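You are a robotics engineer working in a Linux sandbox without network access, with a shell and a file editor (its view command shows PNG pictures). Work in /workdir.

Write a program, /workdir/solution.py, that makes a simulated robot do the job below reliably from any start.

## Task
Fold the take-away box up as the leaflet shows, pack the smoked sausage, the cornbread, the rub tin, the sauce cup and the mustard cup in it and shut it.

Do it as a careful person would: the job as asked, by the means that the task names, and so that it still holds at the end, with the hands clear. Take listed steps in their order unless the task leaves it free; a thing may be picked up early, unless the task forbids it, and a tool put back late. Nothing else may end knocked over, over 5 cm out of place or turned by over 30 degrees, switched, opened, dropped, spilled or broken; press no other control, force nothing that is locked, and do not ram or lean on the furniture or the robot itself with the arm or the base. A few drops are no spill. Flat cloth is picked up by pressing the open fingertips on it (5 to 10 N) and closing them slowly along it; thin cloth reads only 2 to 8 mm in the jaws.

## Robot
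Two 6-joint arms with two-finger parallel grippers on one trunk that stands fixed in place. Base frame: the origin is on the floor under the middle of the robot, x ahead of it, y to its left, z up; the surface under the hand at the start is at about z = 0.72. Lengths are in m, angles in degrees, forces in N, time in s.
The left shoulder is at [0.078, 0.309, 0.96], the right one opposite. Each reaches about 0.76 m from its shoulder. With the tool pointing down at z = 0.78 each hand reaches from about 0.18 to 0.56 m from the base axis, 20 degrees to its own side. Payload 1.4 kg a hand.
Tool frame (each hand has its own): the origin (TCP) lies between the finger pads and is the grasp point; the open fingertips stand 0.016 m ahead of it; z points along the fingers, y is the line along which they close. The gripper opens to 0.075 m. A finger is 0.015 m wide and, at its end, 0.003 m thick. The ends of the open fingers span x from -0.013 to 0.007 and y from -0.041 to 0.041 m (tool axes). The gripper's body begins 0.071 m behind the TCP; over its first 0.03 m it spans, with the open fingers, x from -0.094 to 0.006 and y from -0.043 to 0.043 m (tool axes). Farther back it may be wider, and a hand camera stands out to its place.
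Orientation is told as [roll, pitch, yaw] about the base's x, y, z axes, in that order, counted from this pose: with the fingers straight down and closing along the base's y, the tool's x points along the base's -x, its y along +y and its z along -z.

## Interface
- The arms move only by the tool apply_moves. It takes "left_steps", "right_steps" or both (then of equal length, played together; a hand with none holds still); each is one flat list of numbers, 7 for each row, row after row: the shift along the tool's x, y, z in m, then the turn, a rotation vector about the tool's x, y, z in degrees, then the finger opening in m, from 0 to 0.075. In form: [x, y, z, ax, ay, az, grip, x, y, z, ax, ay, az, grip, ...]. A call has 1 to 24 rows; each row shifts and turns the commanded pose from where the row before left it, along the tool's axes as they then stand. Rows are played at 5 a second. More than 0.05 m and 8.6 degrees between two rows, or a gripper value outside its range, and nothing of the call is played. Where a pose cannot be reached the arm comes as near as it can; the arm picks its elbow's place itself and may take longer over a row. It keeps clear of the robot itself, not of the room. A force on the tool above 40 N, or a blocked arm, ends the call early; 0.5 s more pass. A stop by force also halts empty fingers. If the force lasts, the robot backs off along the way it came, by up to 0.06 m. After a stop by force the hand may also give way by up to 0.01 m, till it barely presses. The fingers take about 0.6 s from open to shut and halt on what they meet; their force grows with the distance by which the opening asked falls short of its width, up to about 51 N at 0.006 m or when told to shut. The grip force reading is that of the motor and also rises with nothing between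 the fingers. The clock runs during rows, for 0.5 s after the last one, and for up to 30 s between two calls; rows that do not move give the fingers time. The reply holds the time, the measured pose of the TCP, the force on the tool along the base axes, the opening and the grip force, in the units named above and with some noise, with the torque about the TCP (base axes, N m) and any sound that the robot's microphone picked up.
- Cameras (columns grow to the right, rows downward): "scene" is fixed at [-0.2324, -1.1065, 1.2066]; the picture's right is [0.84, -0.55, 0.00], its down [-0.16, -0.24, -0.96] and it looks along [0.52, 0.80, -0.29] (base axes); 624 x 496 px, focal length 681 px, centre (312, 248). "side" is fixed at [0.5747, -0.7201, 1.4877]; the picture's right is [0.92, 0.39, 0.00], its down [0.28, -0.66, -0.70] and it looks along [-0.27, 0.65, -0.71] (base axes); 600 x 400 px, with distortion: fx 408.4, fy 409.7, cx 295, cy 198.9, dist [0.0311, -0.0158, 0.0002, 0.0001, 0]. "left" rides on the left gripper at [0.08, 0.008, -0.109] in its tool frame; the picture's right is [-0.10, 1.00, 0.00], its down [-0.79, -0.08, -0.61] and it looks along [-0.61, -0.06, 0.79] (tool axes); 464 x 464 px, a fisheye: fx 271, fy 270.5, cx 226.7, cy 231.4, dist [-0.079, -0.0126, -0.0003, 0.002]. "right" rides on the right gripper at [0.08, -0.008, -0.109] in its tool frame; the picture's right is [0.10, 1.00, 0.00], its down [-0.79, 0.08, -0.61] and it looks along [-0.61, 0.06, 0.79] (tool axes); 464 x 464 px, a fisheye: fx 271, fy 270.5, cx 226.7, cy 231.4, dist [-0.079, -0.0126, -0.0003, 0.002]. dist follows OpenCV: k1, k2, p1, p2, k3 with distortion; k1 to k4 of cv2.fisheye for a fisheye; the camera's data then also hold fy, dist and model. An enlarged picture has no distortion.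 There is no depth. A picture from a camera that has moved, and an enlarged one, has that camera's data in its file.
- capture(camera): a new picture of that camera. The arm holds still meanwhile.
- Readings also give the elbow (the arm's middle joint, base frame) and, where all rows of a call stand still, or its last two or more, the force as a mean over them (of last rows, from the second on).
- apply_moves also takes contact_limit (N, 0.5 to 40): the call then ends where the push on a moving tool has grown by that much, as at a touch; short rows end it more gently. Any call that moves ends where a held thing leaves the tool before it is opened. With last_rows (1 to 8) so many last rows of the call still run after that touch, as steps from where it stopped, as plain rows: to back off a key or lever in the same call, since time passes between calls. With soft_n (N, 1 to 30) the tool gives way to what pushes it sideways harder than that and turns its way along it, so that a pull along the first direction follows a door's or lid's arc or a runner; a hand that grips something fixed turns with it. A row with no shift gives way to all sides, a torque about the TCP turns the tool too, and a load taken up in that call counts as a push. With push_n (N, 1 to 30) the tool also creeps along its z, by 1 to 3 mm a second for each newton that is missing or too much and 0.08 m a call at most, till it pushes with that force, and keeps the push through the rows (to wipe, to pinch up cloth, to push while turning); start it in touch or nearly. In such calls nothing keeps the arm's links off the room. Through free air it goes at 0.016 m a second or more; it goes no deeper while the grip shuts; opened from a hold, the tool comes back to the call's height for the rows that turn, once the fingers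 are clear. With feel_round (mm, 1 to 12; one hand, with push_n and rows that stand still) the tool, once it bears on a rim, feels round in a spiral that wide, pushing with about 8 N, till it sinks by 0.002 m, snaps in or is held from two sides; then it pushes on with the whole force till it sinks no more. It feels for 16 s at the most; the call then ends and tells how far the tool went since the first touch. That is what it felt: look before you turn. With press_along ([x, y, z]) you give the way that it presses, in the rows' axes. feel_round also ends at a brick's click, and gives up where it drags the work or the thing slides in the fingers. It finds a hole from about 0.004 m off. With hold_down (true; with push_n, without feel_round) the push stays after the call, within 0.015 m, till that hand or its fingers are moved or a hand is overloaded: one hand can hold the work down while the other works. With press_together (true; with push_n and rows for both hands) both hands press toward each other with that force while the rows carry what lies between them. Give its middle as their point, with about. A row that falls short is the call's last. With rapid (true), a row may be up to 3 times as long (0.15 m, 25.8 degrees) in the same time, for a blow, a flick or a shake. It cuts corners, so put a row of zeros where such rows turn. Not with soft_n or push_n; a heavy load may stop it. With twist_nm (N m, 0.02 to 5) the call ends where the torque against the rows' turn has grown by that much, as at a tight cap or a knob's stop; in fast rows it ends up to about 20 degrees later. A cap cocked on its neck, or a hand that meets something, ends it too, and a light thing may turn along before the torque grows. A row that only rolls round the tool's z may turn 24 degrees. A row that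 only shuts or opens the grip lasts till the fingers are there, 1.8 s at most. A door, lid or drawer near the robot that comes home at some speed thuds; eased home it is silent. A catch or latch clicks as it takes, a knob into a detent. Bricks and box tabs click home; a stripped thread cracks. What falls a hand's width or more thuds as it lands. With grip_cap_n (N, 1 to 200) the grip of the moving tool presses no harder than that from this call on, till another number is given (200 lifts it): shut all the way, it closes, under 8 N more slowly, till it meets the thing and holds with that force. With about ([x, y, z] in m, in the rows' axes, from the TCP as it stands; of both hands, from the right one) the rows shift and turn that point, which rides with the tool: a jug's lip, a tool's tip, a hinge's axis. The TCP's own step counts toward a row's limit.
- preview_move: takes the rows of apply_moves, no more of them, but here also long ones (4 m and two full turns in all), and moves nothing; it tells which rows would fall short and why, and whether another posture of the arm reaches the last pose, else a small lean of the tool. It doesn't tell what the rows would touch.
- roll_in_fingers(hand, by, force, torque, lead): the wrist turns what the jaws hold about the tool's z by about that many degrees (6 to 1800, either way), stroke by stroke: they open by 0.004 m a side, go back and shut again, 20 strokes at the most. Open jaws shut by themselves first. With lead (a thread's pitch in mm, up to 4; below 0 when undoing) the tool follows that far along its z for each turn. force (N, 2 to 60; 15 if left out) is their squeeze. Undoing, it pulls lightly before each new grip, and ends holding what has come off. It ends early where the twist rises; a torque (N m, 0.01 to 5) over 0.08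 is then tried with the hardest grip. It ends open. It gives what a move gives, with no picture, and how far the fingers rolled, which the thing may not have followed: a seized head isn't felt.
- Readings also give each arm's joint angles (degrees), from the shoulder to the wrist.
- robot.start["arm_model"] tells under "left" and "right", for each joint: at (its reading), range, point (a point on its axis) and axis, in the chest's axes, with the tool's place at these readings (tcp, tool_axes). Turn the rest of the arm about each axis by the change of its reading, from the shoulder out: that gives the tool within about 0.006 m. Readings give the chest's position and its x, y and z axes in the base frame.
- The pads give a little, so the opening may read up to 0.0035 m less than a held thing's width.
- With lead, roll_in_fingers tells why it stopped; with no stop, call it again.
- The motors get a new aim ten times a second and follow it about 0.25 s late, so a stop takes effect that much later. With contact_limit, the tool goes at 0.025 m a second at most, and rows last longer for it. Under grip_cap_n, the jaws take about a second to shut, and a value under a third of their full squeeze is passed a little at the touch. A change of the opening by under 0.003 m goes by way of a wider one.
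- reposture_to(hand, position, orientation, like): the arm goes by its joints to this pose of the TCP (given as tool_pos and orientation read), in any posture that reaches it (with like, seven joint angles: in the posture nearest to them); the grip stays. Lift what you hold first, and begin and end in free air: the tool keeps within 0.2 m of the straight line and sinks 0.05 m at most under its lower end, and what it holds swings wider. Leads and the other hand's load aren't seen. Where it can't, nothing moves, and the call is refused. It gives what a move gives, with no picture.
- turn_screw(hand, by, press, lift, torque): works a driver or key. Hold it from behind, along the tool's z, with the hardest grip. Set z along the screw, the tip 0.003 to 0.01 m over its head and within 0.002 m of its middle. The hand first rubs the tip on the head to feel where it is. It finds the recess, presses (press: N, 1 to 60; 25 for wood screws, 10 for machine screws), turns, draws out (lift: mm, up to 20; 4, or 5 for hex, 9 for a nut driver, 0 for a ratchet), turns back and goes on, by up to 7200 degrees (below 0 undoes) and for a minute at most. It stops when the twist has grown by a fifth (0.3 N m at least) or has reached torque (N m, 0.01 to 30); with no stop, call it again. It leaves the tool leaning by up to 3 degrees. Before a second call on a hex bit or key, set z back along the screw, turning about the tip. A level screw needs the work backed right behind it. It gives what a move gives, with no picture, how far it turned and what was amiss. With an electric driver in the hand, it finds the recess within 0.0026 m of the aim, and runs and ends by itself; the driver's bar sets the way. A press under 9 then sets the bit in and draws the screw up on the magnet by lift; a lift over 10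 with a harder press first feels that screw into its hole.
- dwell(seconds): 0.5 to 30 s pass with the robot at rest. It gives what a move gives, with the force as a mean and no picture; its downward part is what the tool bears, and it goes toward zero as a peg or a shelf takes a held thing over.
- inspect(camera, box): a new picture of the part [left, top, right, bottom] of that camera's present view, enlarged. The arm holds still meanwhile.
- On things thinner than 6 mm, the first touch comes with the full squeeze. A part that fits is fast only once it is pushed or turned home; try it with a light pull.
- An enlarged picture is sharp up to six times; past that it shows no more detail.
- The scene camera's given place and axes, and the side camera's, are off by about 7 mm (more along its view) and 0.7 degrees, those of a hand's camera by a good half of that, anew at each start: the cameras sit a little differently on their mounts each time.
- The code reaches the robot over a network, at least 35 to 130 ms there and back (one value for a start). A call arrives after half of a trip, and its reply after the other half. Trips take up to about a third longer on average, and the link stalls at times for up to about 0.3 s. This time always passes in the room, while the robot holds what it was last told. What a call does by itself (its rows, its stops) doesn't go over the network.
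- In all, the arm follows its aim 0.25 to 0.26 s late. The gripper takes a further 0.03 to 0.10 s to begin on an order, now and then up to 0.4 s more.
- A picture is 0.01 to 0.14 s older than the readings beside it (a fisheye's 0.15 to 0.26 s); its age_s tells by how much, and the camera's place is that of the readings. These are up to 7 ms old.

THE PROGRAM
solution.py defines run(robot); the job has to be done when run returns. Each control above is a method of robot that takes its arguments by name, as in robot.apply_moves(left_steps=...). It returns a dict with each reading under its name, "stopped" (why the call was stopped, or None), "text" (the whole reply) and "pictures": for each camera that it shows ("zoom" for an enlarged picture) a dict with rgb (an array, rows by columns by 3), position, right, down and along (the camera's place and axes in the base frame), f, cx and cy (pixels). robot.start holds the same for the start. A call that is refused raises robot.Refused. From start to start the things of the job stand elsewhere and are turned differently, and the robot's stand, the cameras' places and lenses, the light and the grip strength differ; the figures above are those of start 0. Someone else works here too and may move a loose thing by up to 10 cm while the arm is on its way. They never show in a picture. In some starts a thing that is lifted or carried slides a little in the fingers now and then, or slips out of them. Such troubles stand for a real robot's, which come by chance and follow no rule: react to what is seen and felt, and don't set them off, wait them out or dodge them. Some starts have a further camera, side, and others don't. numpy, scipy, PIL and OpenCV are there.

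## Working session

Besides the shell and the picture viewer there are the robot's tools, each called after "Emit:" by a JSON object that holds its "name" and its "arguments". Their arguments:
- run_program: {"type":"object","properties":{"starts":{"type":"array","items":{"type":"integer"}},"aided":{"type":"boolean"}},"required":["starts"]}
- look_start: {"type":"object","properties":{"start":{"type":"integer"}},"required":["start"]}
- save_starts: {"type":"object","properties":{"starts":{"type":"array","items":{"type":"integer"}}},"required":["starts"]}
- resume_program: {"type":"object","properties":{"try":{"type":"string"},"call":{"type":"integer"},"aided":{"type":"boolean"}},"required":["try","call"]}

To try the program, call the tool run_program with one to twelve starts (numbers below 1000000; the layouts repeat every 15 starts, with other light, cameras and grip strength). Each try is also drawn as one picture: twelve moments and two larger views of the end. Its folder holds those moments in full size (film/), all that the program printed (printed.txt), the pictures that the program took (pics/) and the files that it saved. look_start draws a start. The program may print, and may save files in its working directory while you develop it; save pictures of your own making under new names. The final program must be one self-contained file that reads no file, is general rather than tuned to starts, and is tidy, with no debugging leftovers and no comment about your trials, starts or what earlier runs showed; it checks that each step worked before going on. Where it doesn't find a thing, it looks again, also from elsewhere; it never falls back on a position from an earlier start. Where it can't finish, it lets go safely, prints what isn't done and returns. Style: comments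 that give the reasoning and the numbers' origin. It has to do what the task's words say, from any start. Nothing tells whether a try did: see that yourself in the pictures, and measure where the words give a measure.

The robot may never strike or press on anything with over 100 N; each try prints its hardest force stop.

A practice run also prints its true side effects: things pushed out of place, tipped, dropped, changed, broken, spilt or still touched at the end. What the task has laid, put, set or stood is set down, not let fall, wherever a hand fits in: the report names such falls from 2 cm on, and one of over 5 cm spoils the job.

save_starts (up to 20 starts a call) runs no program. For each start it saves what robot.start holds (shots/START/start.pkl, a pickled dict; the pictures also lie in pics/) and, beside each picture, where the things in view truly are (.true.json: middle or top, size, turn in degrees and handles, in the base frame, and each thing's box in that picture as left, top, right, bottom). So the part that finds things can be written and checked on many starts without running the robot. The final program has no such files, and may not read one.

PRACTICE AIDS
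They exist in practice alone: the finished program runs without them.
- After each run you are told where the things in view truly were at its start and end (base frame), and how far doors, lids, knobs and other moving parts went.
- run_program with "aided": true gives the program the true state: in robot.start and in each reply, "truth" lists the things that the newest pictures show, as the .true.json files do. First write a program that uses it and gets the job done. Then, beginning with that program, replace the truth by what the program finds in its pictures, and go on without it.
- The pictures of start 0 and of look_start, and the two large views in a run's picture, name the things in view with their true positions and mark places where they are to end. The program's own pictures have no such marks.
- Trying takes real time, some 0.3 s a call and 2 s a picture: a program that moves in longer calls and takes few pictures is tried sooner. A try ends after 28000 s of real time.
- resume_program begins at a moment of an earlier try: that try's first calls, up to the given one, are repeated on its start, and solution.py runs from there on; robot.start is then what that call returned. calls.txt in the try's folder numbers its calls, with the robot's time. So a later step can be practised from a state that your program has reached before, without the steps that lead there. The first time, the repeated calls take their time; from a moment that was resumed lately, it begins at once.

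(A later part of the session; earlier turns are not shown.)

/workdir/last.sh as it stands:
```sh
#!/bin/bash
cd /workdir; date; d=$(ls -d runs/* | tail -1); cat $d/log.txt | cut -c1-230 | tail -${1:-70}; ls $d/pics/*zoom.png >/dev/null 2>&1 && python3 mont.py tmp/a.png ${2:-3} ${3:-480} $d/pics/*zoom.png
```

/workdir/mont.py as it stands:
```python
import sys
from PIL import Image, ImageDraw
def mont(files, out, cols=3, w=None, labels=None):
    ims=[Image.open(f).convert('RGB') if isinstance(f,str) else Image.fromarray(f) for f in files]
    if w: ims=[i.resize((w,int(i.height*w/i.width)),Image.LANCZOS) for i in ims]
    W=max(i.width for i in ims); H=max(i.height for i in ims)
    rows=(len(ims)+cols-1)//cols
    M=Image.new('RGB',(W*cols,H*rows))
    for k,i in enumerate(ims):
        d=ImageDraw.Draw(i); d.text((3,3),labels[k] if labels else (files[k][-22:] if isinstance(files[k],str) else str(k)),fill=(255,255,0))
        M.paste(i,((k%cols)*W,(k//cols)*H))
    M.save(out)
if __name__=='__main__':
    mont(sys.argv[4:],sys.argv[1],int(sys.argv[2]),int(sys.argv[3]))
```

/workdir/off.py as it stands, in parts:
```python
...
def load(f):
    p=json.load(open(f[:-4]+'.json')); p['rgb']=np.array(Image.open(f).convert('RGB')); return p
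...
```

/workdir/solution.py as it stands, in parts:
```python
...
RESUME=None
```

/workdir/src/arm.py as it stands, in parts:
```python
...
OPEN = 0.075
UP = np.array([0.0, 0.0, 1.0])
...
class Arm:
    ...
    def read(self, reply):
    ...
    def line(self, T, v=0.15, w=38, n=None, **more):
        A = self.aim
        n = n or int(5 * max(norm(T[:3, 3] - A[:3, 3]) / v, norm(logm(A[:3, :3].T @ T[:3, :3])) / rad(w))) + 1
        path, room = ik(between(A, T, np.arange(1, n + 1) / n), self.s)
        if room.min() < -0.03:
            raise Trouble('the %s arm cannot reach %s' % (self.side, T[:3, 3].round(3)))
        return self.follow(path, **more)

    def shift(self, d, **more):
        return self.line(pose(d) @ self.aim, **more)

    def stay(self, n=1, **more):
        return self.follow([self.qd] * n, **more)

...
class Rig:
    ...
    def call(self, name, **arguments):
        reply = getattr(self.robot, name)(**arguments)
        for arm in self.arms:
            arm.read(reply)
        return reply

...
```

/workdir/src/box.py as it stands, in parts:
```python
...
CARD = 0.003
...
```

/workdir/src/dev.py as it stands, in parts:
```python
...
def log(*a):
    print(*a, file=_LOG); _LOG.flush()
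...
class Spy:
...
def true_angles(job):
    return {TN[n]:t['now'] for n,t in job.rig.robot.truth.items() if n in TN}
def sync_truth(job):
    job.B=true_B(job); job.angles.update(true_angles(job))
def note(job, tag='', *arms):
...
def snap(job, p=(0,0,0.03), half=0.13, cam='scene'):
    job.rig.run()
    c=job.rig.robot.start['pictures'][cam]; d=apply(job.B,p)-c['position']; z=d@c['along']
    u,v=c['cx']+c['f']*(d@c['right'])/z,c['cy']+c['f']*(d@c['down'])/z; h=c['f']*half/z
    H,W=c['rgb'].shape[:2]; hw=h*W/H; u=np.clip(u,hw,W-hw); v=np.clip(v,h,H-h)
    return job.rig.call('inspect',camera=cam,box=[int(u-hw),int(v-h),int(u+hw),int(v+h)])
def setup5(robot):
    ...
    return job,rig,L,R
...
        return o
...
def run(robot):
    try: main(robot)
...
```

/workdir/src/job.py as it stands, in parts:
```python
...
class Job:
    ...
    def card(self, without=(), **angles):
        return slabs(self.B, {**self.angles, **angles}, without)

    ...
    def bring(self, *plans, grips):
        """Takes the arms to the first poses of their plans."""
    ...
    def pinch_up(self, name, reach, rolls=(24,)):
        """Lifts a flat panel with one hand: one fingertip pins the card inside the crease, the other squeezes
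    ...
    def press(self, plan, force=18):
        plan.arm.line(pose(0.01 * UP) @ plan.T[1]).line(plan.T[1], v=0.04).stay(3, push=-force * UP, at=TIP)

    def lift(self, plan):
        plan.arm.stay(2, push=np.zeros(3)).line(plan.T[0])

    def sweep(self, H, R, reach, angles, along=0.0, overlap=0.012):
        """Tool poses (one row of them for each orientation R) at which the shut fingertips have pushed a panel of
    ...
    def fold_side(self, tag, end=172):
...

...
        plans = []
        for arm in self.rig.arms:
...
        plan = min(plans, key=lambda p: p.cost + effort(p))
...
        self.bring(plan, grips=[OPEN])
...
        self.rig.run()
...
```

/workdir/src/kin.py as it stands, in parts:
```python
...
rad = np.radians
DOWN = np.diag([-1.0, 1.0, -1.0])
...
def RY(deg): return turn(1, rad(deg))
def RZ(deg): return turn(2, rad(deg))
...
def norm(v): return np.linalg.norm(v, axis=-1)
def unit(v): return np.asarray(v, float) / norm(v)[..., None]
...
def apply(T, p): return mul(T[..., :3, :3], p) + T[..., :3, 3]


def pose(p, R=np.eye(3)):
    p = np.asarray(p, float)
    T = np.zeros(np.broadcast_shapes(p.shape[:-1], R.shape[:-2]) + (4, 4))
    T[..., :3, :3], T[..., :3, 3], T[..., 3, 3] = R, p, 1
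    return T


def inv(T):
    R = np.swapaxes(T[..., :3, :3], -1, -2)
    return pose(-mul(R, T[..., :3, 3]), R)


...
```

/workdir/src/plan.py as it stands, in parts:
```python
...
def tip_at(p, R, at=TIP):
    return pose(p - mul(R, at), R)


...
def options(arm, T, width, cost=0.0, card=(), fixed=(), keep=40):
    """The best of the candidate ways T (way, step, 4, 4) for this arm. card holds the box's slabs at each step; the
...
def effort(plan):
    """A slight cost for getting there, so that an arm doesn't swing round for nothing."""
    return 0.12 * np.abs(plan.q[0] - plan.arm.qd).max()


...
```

Emit:
{"name": "run_program", "arguments": {"starts": [5], "aided": true}}

```text
start 5: the program ran to its end; ended at 109 s after 56 calls; force stops 0; side effects: sampler is still touched; picture: runs/023_start5/film.png
truly, at the start (base frame, m): take-away box middle [0.45, -0.016, 0.721], turned -175.0 degrees; smoked sausage middle [0.361, 0.318, 0.739], turned 168.0 degrees; take-away box inside top [0.45, -0.018, 0.723], turned -175.0 degrees; cornbread middle [0.479, 0.293, 0.741], turned 78.0 degrees; rub tin middle [0.501, -0.447, 0.739], turned -97.0 degrees; sauce cup middle [0.332, -0.426, 0.742], turned -97.0 degrees; mustard cup middle [0.416, -0.437, 0.742], turned -97.0 degrees; take-away box right lid wing middle [0.352, -0.255, 0.721], turned to 0.0 degrees (shut 90.0, open 0.0); take-away box lid flap middle [0.478, -0.347, 0.721], turned to 0.0 degrees (shut 90.0, open 0.0); take-away box lid middle [0.469, -0.242, 0.721], turned to 0.0 degrees (shut 90.0, open 0.0); sauce board middle [0.416, -0.437, 0.724], turned -97.0 degrees; take-away box right front ear middle [0.313, 0.087, 0.721], turned to -0.0 degrees (shut 90.0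, open 0.0); take-away box right back ear middle [0.332, -0.142, 0.721], turned to 0.0 degrees (shut 90.0, open 0.0); take-away box right side middle [0.322, -0.027, 0.721], turned to 0.0 degrees (shut 90.0, open 0.0); take-away box back wall middle [0.46, -0.132, 0.721], turned to -0.0 degrees (shut 90.0, open 0.0); take-away box left lid wing middle [0.587, -0.235, 0.721], turned to 0.0 degrees (shut 90.0, open 0.0)
truly, at the end (base frame, m): take-away box middle [0.467, -0.017, 0.721], turned -172.0 degrees; smoked sausage middle [0.361, 0.318, 0.739], turned 168.0 degrees; take-away box inside top [0.467, -0.019, 0.723], turned -172.0 degrees; cornbread middle [0.479, 0.293, 0.741], turned 78.0 degrees; rub tin middle [0.501, -0.447, 0.739], turned -97.0 degrees; sauce cup middle [0.332, -0.426, 0.742], turned -97.0 degrees; mustard cup middle [0.416, -0.437, 0.742], turned -97.0 degrees; take-away box left side middle [0.594, 0.001, 0.722], turned to 0.1 degrees (shut 90.0, open 0.0); take-away box left front ear middle [0.578, 0.115, 0.722], turned to 0.2 degrees (shut 90.0, open 0.0); take-away box right side middle [0.341, -0.035, 0.73], turned to 18.6 degrees (shut 90.0, open 0.0); take-away box front wall middle [0.451, 0.098, 0.722], turned to 0.1 degrees (shut 90.0, open 0.0); take-away box left back ear middle [0.61, -0.113, 0.722], turned to 0.1 degrees (shut 90.0, open 0.0); take-away box right front ear middle [0.325, 0.079, 0.73], turned to 0.0 degrees (shut 90.0, open 0.0); take-away box wall top middle [0.447, 0.127, 0.722], turned to -0.0 degrees (shut 90.0, open 0.0); take-away box right back ear middle [0.358, -0.148, 0.73], turned to 0.0 degrees (shut 90.0, open 0.0); take-away box inner wall middle [0.442, 0.156, 0.722], turned to -0.0 degrees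 (shut 90.0, open 0.0)
truly, parts that move: take-away box right lid wing turns from 90 (shut) to 0 (open) degrees: 0 at the start, 0 to 0.1 on the way, 0.1 at the end; take-away box lid flap turns from 90 (shut) to 0 (open) degrees: 0 at the start, 0 to 0 on the way, 0 at the end; take-away box lid turns from 90 (shut) to 0 (open) degrees: 0 at the start, 0 to 0 on the way, 0 at the end; take-away box right front ear turns from 90 (shut) to 0 (open) degrees: -0 at the start, -0 to -0 on the way, 0 at the end; take-away box right back ear turns from 90 (shut) to 0 (open) degrees: 0 at the start, 0 to 0 on the way, 0 at the end; take-away box right side turns from 90 (shut) to 0 (open) degrees: 0 at the start, 0 to 47 on the way, 18.6 at the end; take-away box back wall turns from 90 (shut) to 0 (open) degrees: -0 at the start, -0 to 0.1 on the way, 0 at the end; take-away box left lid wing turns from 90 (shut) to 0 (open) degrees: 0 at the start, 0 to 0 on the way, 0 at the end
```

```bash
cd /workdir && ./last.sh 110 4 380
```

```text
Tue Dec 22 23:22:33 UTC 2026
pinch right 0.02911584045159097 1
7 shut | r 98,1,-0/163,1,-3 e 6,2,-2 F 1,0,20 w65 g10 |  | dB 3,1 0
8 rolled | r 98,1,-1/157,1,18 e 5,2,-3 F 3,1,24 w62 g9 | side+=26 | dB 3,1 0
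9 off | r 106,5,10/177,4,36 e 11,5,-3 F -2,-2,-0 w75 g0 | side+=6 | dB 3,1 0
13 shut | r 100,1,-0/162,1,-2 e 8,1,-1 F 0,-3,20 w62 g12 |  | dB 4,-0 0
14 rolled | r 110,1,-2/155,1,20 e 9,1,-5 F 2,0,21 w51 g4 | side+=35 | dB 1,-0 0
15 off | r 111,3,12/177,3,47 e 13,3,1 F -2,-2,-2 w75 g0 | side+=14 | dB 1,-0 0
side + right 0.9214726276623558 0.473893480160559 0.033493649053890295 [[0.94, -0.13, -0.3], [-0.32, -0.24, -0.91]]
22 ready | r 163,-1,5 e -2,-1,1 F 1,0,2 w0 g39 l -60,-31,-4/12,-51,-2 e 11,4,-6 F 2,-2,21 w75 g0 |  | dB 0,0 0
cpu 4.501751418
24 a36 | r 158,2,10 e 12,2,-9 F 3,-1,-3 w0 g39 | side+=20 | dB 0,0 0
25 a66 | r 154,3,19 e 29,4,-18 F 4,-1,-3 w0 g39 | side+=30 | dB -1,1 0
26 a90 | r 149,2,26 e 41,6,-17 F 7,1,0 w0 g39 | side+=39 | dB -2,2 1
26 end 90 | r 149,2,26 e 41,6,-17 F 7,1,0 w0 g39 l -60,-31,-3/12,-52,-2 e 10,5,-5 F 0,-1,21 w75 g0 |  | dB -2,2 1
28 back | r 161,-0,4 e 4,5,-0 F -1,0,2 w0 g40 | side+=17 | dB -3,2 1
29 dwell | r 160,-1,4 e 4,4,-0 F 1,0,1 w0 g39 |  | dB -3,2 1
30 a40 | r 157,0,13 e 10,5,-9 F 2,-0,-4 w0 g39 | side+=27 | dB -3,2 1
31 a70 | r 152,1,20 e 28,6,-18 F 3,-1,-3 w0 g39 | side+=36 | dB -3,2 1
32 a100 | r 145,2,28 e 42,6,-14 F 9,0,2 w0 g39 | side+=47 | dB -3,2 1
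33 a130 | r 153,2,18 e 68,7,-18 F 13,0,5 w0 g40 | side+=33 | dB -6,3 2
34 end 135 | r 154,2,16 e 71,8,-18 F 14,-0,5 w0 g39 l -59,-31,-2/12,-52,-2 e 6,5,-5 F -1,-1,20 w75 g0 | side+=30 | dB -7,3 2
36 back | r 160,-2,18 e 8,6,-4 F 1,1,0 w0 g39 | side+=22 | dB -8,3 2
37 dwell | r 159,-3,18 e 7,5,-4 F 1,0,1 w0 g39 |  | dB -8,3 2
38 a45 | r 158,-2,17 e 10,6,-9 F 4,0,-1 w0 g38 |  | dB -8,3 2
39 a75 | r 154,-3,24 e 28,5,-16 F 5,1,0 w0 g40 | side+=32 | dB -8,4 2
40 a105 | r 150,-2,29 e 47,5,-14 F 10,1,4 w0 g40 | side+=38 | dB -8,4 2
41 a135 | r 157,-3,13 e 72,6,-21 F 13,0,4 w0 g39 | side+=19 | dB -10,4 3
42 a165 | r 160,-2,0 e 82,7,-15 F 16,1,11 w0 g39 | side+=5 | dB -15,3 4
43 end 175 | r 159,-1,0 e 84,7,-9 F 17,1,16 w0 g39 l -59,-31,-2/13,-53,-2 e 1,5,-5 F -3,0,19 w75 g0 |  | dB -15,3 4
45 press | r 161,-2,-1 e 85,7,-10 F 15,-0,24 w0 g39 |  | dB -15,3 4
46 dwell | r 161,-2,-1 e 86,7,-10 F 14,-0,24 w0 g39 |  | dB -15,3 4
47 back | r 144,-11,34 e 6,2,-3 F -2,-1,-1 w0 g39 | side+=19 | dB -15,3 4
48 dwell | r 141,-14,36 e 2,-1,-1 F -1,-1,-2 w0 g40 |  | dB -15,3 4
50 done | |  | dB -15,3 4
pinch left 2.079660574283867 39
55 shut | l -99,-31,1/-150,-32,-1 e -4,-1,-1 F -1,0,18 w51 g5 |  | dB -6,-1 -1
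Traceback (most recent call last):
  File "solution.py", line 641, in run
    try: main(robot)
         ~~~~^^^^^^^
  File "solution.py", line 647, in main
    t0=time.process_time(); job.pinch_up(name,0.053,(20,26)); snap(job); sync_truth(job)
                            ~~~~~~~~~~~~^^^^^^^^^^^^^^^^^^^^
  File "solution.py", line 513, in pinch_up
    self.rig.run()
    ~~~~~~~~~~~~^^
  File "solution.py", line 232, in run
    raise Trouble('a move fell short: %s' % (reply['stopped'] or [l for l in reply['text'].split('\n') if 'reach' in l][0]))
<run_path>.Trouble: a move fell short: stopped in row 9 (left hand): the arm was blocked (hand on something outside); the commanded pose is now the measured one
```

```bash
cd /workdir
python3 - <<'E'
s=open('src/dev.py').read()
i=s.index("def run(robot):")
s=s[:i]+'''def mark(job, name):
    job.rig.run(); sp=job.rig.robot
    d={k:v for k,v in job.__dict__.items() if k!='rig'}
    arms=[a.__dict__ for a in job.rig.arms]
    def plain(o):
        if isinstance(o,dict): return {k:plain(v) for k,v in o.items()}
        if isinstance(o,Arm): return '@'+o.side
        return o
    try: pickle.dump((sp.n,plain(d),arms,sp.start,sp.truth),open('mark_%s.pkl'%name,'wb')); log('MARK',name,sp.n)
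    except Exception as e: log('mark failed',e)
def restore(robot):
    n,d,arms,start,truth=pickle.load(open(RESUME,'rb'))
    sp=Spy(robot); sp.start=start; sp.n=n; sp.truth={**truth,**sp.truth}; job=Job(sp)
    by={'@'+a.side:a for a in job.rig.arms}
    job.__dict__.update({k:by.get(v,v) if isinstance(v,str) else v for k,v in d.items()})
    for a,v in zip(job.rig.arms,arms): a.__dict__.update(v)
    return job,job.rig,*job.rig.arms
def begin(robot): return restore(robot) if RESUME else setup5(robot)
def run(robot):
    try: main(robot)
    except Exception: log(traceback.format_exc()[-700:])
'''
open('src/dev.py','w').write(s)
s=open('src/job.py').read()
s+='''
    def slide(self, goal):
        """Drags the blank under two fingertips to the pose goal."""
        D = goal @ inv(self.B)
        plans = []
        for arm in self.rig.arms:
            R = (self.B[:3, :3] @ RZ(np.arange(0, 360, 15))[:, None] @ RY([0, 15, -15, 30, -30, 45, -45]) @ DOWN).reshape(-1, 3, 3)
            T = np.concatenate([tip_at(apply(self.B, [0, y, CARD]), R) for y in (0.04, 0)])[:, None]
            T = np.concatenate([pose(0.08 * UP) @ T, T, D @ T, pose(0.08 * UP) @ D @ T], 1)
            plans += options(arm, T, OPEN, np.tile(1 - R[:, 2, 2] ** 2, 2), [[], self.card(), [], []], self.fixed)
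        plan = min(plans, key=lambda p: p.cost + effort(p))
        arm = plan.arm
        self.bring(plan, grips=[OPEN])
        self.press(plan, 9)
        drag = 3.5 * unit(plan.T[2][:3, 3] - plan.T[1][:3, 3] + 1e-9)
        arm.stay(1, push=drag - 9 * UP).line(plan.T[2], v=0.08, w=15).stay(1)
        self.rig.run(); self.note('slid', arm)
        arm.stay(2, push=np.zeros(3)).line(plan.T[3])
        self.rig.run()
        self.B = goal
'''
open('src/job.py','w').write(s)
E
cat > mk.sh <<'E'
#!/bin/bash
# usage: [R=NNN:mark] ./mk.sh test.py
cd /workdir; cat src/kin.py src/arm.py src/box.py src/plan.py src/job.py src/dev.py "$@" > solution.py
if [ -n "$R" ]; then d=$(ls -d runs/${R%%:*}*|head -1); f=/workdir/$d/mark_${R##*:}.pkl; echo "RESUME='$f'" >> solution.py; echo $d $(grep "MARK ${R##*:} " $d/log.txt); else echo "RESUME=None" >> solution.py; fi
E
cat > t8.py <<'E'
def main(robot):
    job,rig,L,R=begin(robot)
    B0=job.B
    for tag in '-+':
        name='side'+tag
        job.slide(pose([-.09,0,0])@B0 if tag=='-' else B0); snap(job); sync_truth(job); job.note('B')
        job.pinch_up(name,0.053,(20,26)); snap(job); sync_truth(job); mark(job,'pinched'+tag)
        H,stroke,hold,along=job.fold_side(tag); arm=stroke.arm; Rr=stroke.T[0][:3,:3]
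        snap(job); top=2*true_angles(job)[name]+12
        for end in ((90,135,175) if tag=='-' else (175,)):
            a0=true_angles(job)[name]
            A=np.arange(a0,end+7,7.5); A[-1]=end
            T=job.sweep(H,Rr[None],.053,A,along)[0]
            def force(a):
                e=a-.5*(max(a,top)-12); d=H[:3,:3]@[np.cos(rad(a)),0,np.sin(rad(a))]
                return np.cross(d,H[:3,1])*(.13*max(e,0)*(1.25 if a>90 else 1))-d*2.5*(a<70)
            for i,(a,t) in enumerate(zip(A,T)):
                arm.line(t,n=1+(i==0),push=force(a))
                if i%3==2: rig.run(); job.note('a%.0f f%.1f'%(a,norm(force(a))),arm)
            rig.run(); job.note('end %d'%end,arm,hold.arm); snap(job); top=max(top,true_angles(job)[name])
            if end==175:
                rig.call('dwell',seconds=3); job.note('dwell',arm)
            A=np.arange(end,.5*(end-12)-25,-12)
            for a,t in zip(A,job.sweep(H,Rr[None],.053,A,along)[0]): arm.line(t,n=1,push=force(a)*.5*(a>70))
            arm.stay(1,push=np.zeros(3)); rig.run(); job.note('back',arm); rig.call('dwell',seconds=3); job.note('dwell',arm)
        arm.shift(.07*UP); job.lift(hold); rig.run(); snap(job); job.note('done'); sync_truth(job); mark(job,'side'+tag)
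E
./mk.sh t8.py
```

```text
(no output)
```

Emit:
{"name": "run_program", "arguments": {"starts": [5], "aided": true}}

```text
start 5: the program ran to its end; ended at 43 s after 19 calls; force stops 0; side effects: sampler is still touched; picture: runs/024_start5/film.png
truly, at the start (base frame, m): take-away box middle [0.45, -0.016, 0.721], turned -175.0 degrees; smoked sausage middle [0.361, 0.318, 0.739], turned 168.0 degrees; take-away box inside top [0.45, -0.018, 0.723], turned -175.0 degrees; cornbread middle [0.479, 0.293, 0.741], turned 78.0 degrees; rub tin middle [0.501, -0.447, 0.739], turned -97.0 degrees; sauce cup middle [0.332, -0.426, 0.742], turned -97.0 degrees; mustard cup middle [0.416, -0.437, 0.742], turned -97.0 degrees; take-away box right lid wing middle [0.352, -0.255, 0.721], turned to 0.0 degrees (shut 90.0, open 0.0); take-away box lid flap middle [0.478, -0.347, 0.721], turned to 0.0 degrees (shut 90.0, open 0.0); take-away box lid middle [0.469, -0.242, 0.721], turned to 0.0 degrees (shut 90.0, open 0.0); sauce board middle [0.416, -0.437, 0.724], turned -97.0 degrees; take-away box right front ear middle [0.313, 0.087, 0.721], turned to -0.0 degrees (shut 90.0, open 0.0); take-away box right back ear middle [0.332, -0.142, 0.721], turned to 0.0 degrees (shut 90.0, open 0.0); take-away box right side middle [0.322, -0.027, 0.721], turned to 0.0 degrees (shut 90.0, open 0.0); take-away box back wall middle [0.46, -0.132, 0.721], turned to -0.0 degrees (shut 90.0, open 0.0); take-away box left lid wing middle [0.587, -0.235, 0.721], turned to 0.0 degrees (shut 90.0, open 0.0)
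truly, at the end (base frame, m): take-away box middle [0.405, -0.016, 0.721], turned -172.0 degrees; smoked sausage middle [0.361, 0.318, 0.739], turned 168.0 degrees; take-away box inside top [0.405, -0.018, 0.723], turned -172.0 degrees; cornbread middle [0.479, 0.293, 0.741], turned 78.0 degrees; rub tin middle [0.5, -0.448, 0.739], turned -96.0 degrees; sauce cup middle [0.331, -0.429, 0.742], turned -96.0 degrees; mustard cup middle [0.416, -0.439, 0.742], turned -96.0 degrees; take-away box left side middle [0.532, 0.001, 0.724], turned to 6.3 degrees (shut 90.0, open 0.0); take-away box left back ear middle [0.547, -0.113, 0.724], turned to 0.2 degrees (shut 90.0, open 0.0); take-away box left front ear middle [0.516, 0.115, 0.725], turned to 0.2 degrees (shut 90.0, open 0.0); take-away box back wall middle [0.421, -0.131, 0.722], turned to 0.1 degrees (shut 90.0, open 0.0); take-away box front wall middle [0.389, 0.099, 0.722], turned to 0.2 degrees (shut 90.0, open 0.0); take-away box wall top middle [0.385, 0.128, 0.722], turned to -0.0 degrees (shut 90.0, open 0.0); take-away box inner wall middle [0.381, 0.157, 0.722], turned to -0.0 degrees (shut 90.0, open 0.0); serving board middle [0.405, 0.308, 0.725], turned 78.0 degrees; take-away box left lid wing middle [0.553, -0.228, 0.722], turned to 0.0 degrees (shut 90.0, open 0.0)
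truly, parts that move: take-away box right lid wing turns from 90 (shut) to 0 (open) degrees: 0 at the start, 0 to 0 on the way, 0 at the end; take-away box lid flap turns from 90 (shut) to 0 (open) degrees: 0 at the start, 0 to 0 on the way, 0 at the end; take-away box lid turns from 90 (shut) to 0 (open) degrees: 0 at the start, 0 to 0 on the way, 0 at the end; take-away box right front ear turns from 90 (shut) to 0 (open) degrees: -0 at the start, -0 to 0.2 on the way, 0.2 at the end; take-away box right back ear turns from 90 (shut) to 0 (open) degrees: 0 at the start, 0 to 0.2 on the way, 0.2 at the end; take-away box right side turns from 90 (shut) to 0 (open) degrees: 0 at the start, 0 to 0.2 on the way, 0.2 at the end; take-away box back wall turns from 90 (shut) to 0 (open) degrees: -0 at the start, -0 to 0.1 on the way, 0.1 at the end; take-away box left lid wing turns from 90 (shut) to 0 (open) degrees: 0 at the start, 0 to 0 on the way, 0 at the end
```

```bash
cd /workdir && ./last.sh 110 4 380
```

```text
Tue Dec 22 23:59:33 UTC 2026
4 slid | r 0,35,1/75,30,1 e 2,2,-2 F -7,-1,9 w75 g0 |  | dB 56,-1 4
6 B | |  | dB 0,0 0
pinch right 0.22764507376099266 5
12 shut | r -92,-5,-4/-147,-7,-7 e 2,-5,-5 F -2,-1,15 w55 g9 |  | dB -6,-1 -1
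13 rolled | r -88,-4,-5/-138,-5,11 e 7,-3,-7 F -3,-1,18 w52 g8 | side-=22 | dB -6,-1 -1
14 off | r -97,-5,17/-167,-6,41 e -5,-5,4 F -0,0,-1 w74 g0 | side-=5 | dB -6,-1 -1
18 shut | r -95,-2,-4/-147,-1,-6 e -1,-3,-5 F -2,0,15 w52 g7 |  | dB -6,-1 0
Traceback (most recent call last):
  File "solution.py", line 679, in run
    try: main(robot)
         ~~~~^^^^^^^
  File "solution.py", line 687, in main
    job.pinch_up(name,0.053,(20,26)); snap(job); sync_truth(job); mark(job,'pinched'+tag)
    ~~~~~~~~~~~~^^^^^^^^^^^^^^^^^^^^
  File "solution.py", line 513, in pinch_up
    self.rig.run()
    ~~~~~~~~~~~~^^
  File "solution.py", line 232, in run
    raise Trouble('a move fell short: %s' % (reply['stopped'] or [l for l in reply['text'].split('\n') if 'reach' in l][0]))
<run_path>.Trouble: a move fell short: stopped in row 9 (right hand): the arm was blocked (hand on something outside); the commanded pose is now the measured one
```

```bash
cd /workdir; wc -l src/*.py t8.py; cat mk.sh last.sh
```

```text
  152 src/arm.py
   40 src/box.py
   42 src/cam.py
   75 src/dev.py
  196 src/job.py
   92 src/kin.py
  125 src/plan.py
   26 t8.py
  748 total
#!/bin/bash
# usage: [R=NNN:mark] ./mk.sh test.py
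cd /workdir; cat src/kin.py src/arm.py src/box.py src/plan.py src/job.py src/dev.py "$@" > solution.py
if [ -n "$R" ]; then d=$(ls -d runs/${R%%:*}*|head -1); f=/workdir/$d/mark_${R##*:}.pkl; echo "RESUME='$f'" >> solution.py; echo $d $(grep "MARK ${R##*:} " $d/log.txt); else echo "RESUME=None" >> solution.py; fi
#!/bin/bash
cd /workdir; date; d=$(ls -d runs/* | tail -1); cat $d/log.txt | cut -c1-230 | tail -${1:-70}; ls $d/pics/*zoom.png >/dev/null 2>&1 && python3 mont.py tmp/a.png ${2:-3} ${3:-480} $d/pics/*zoom.png
```

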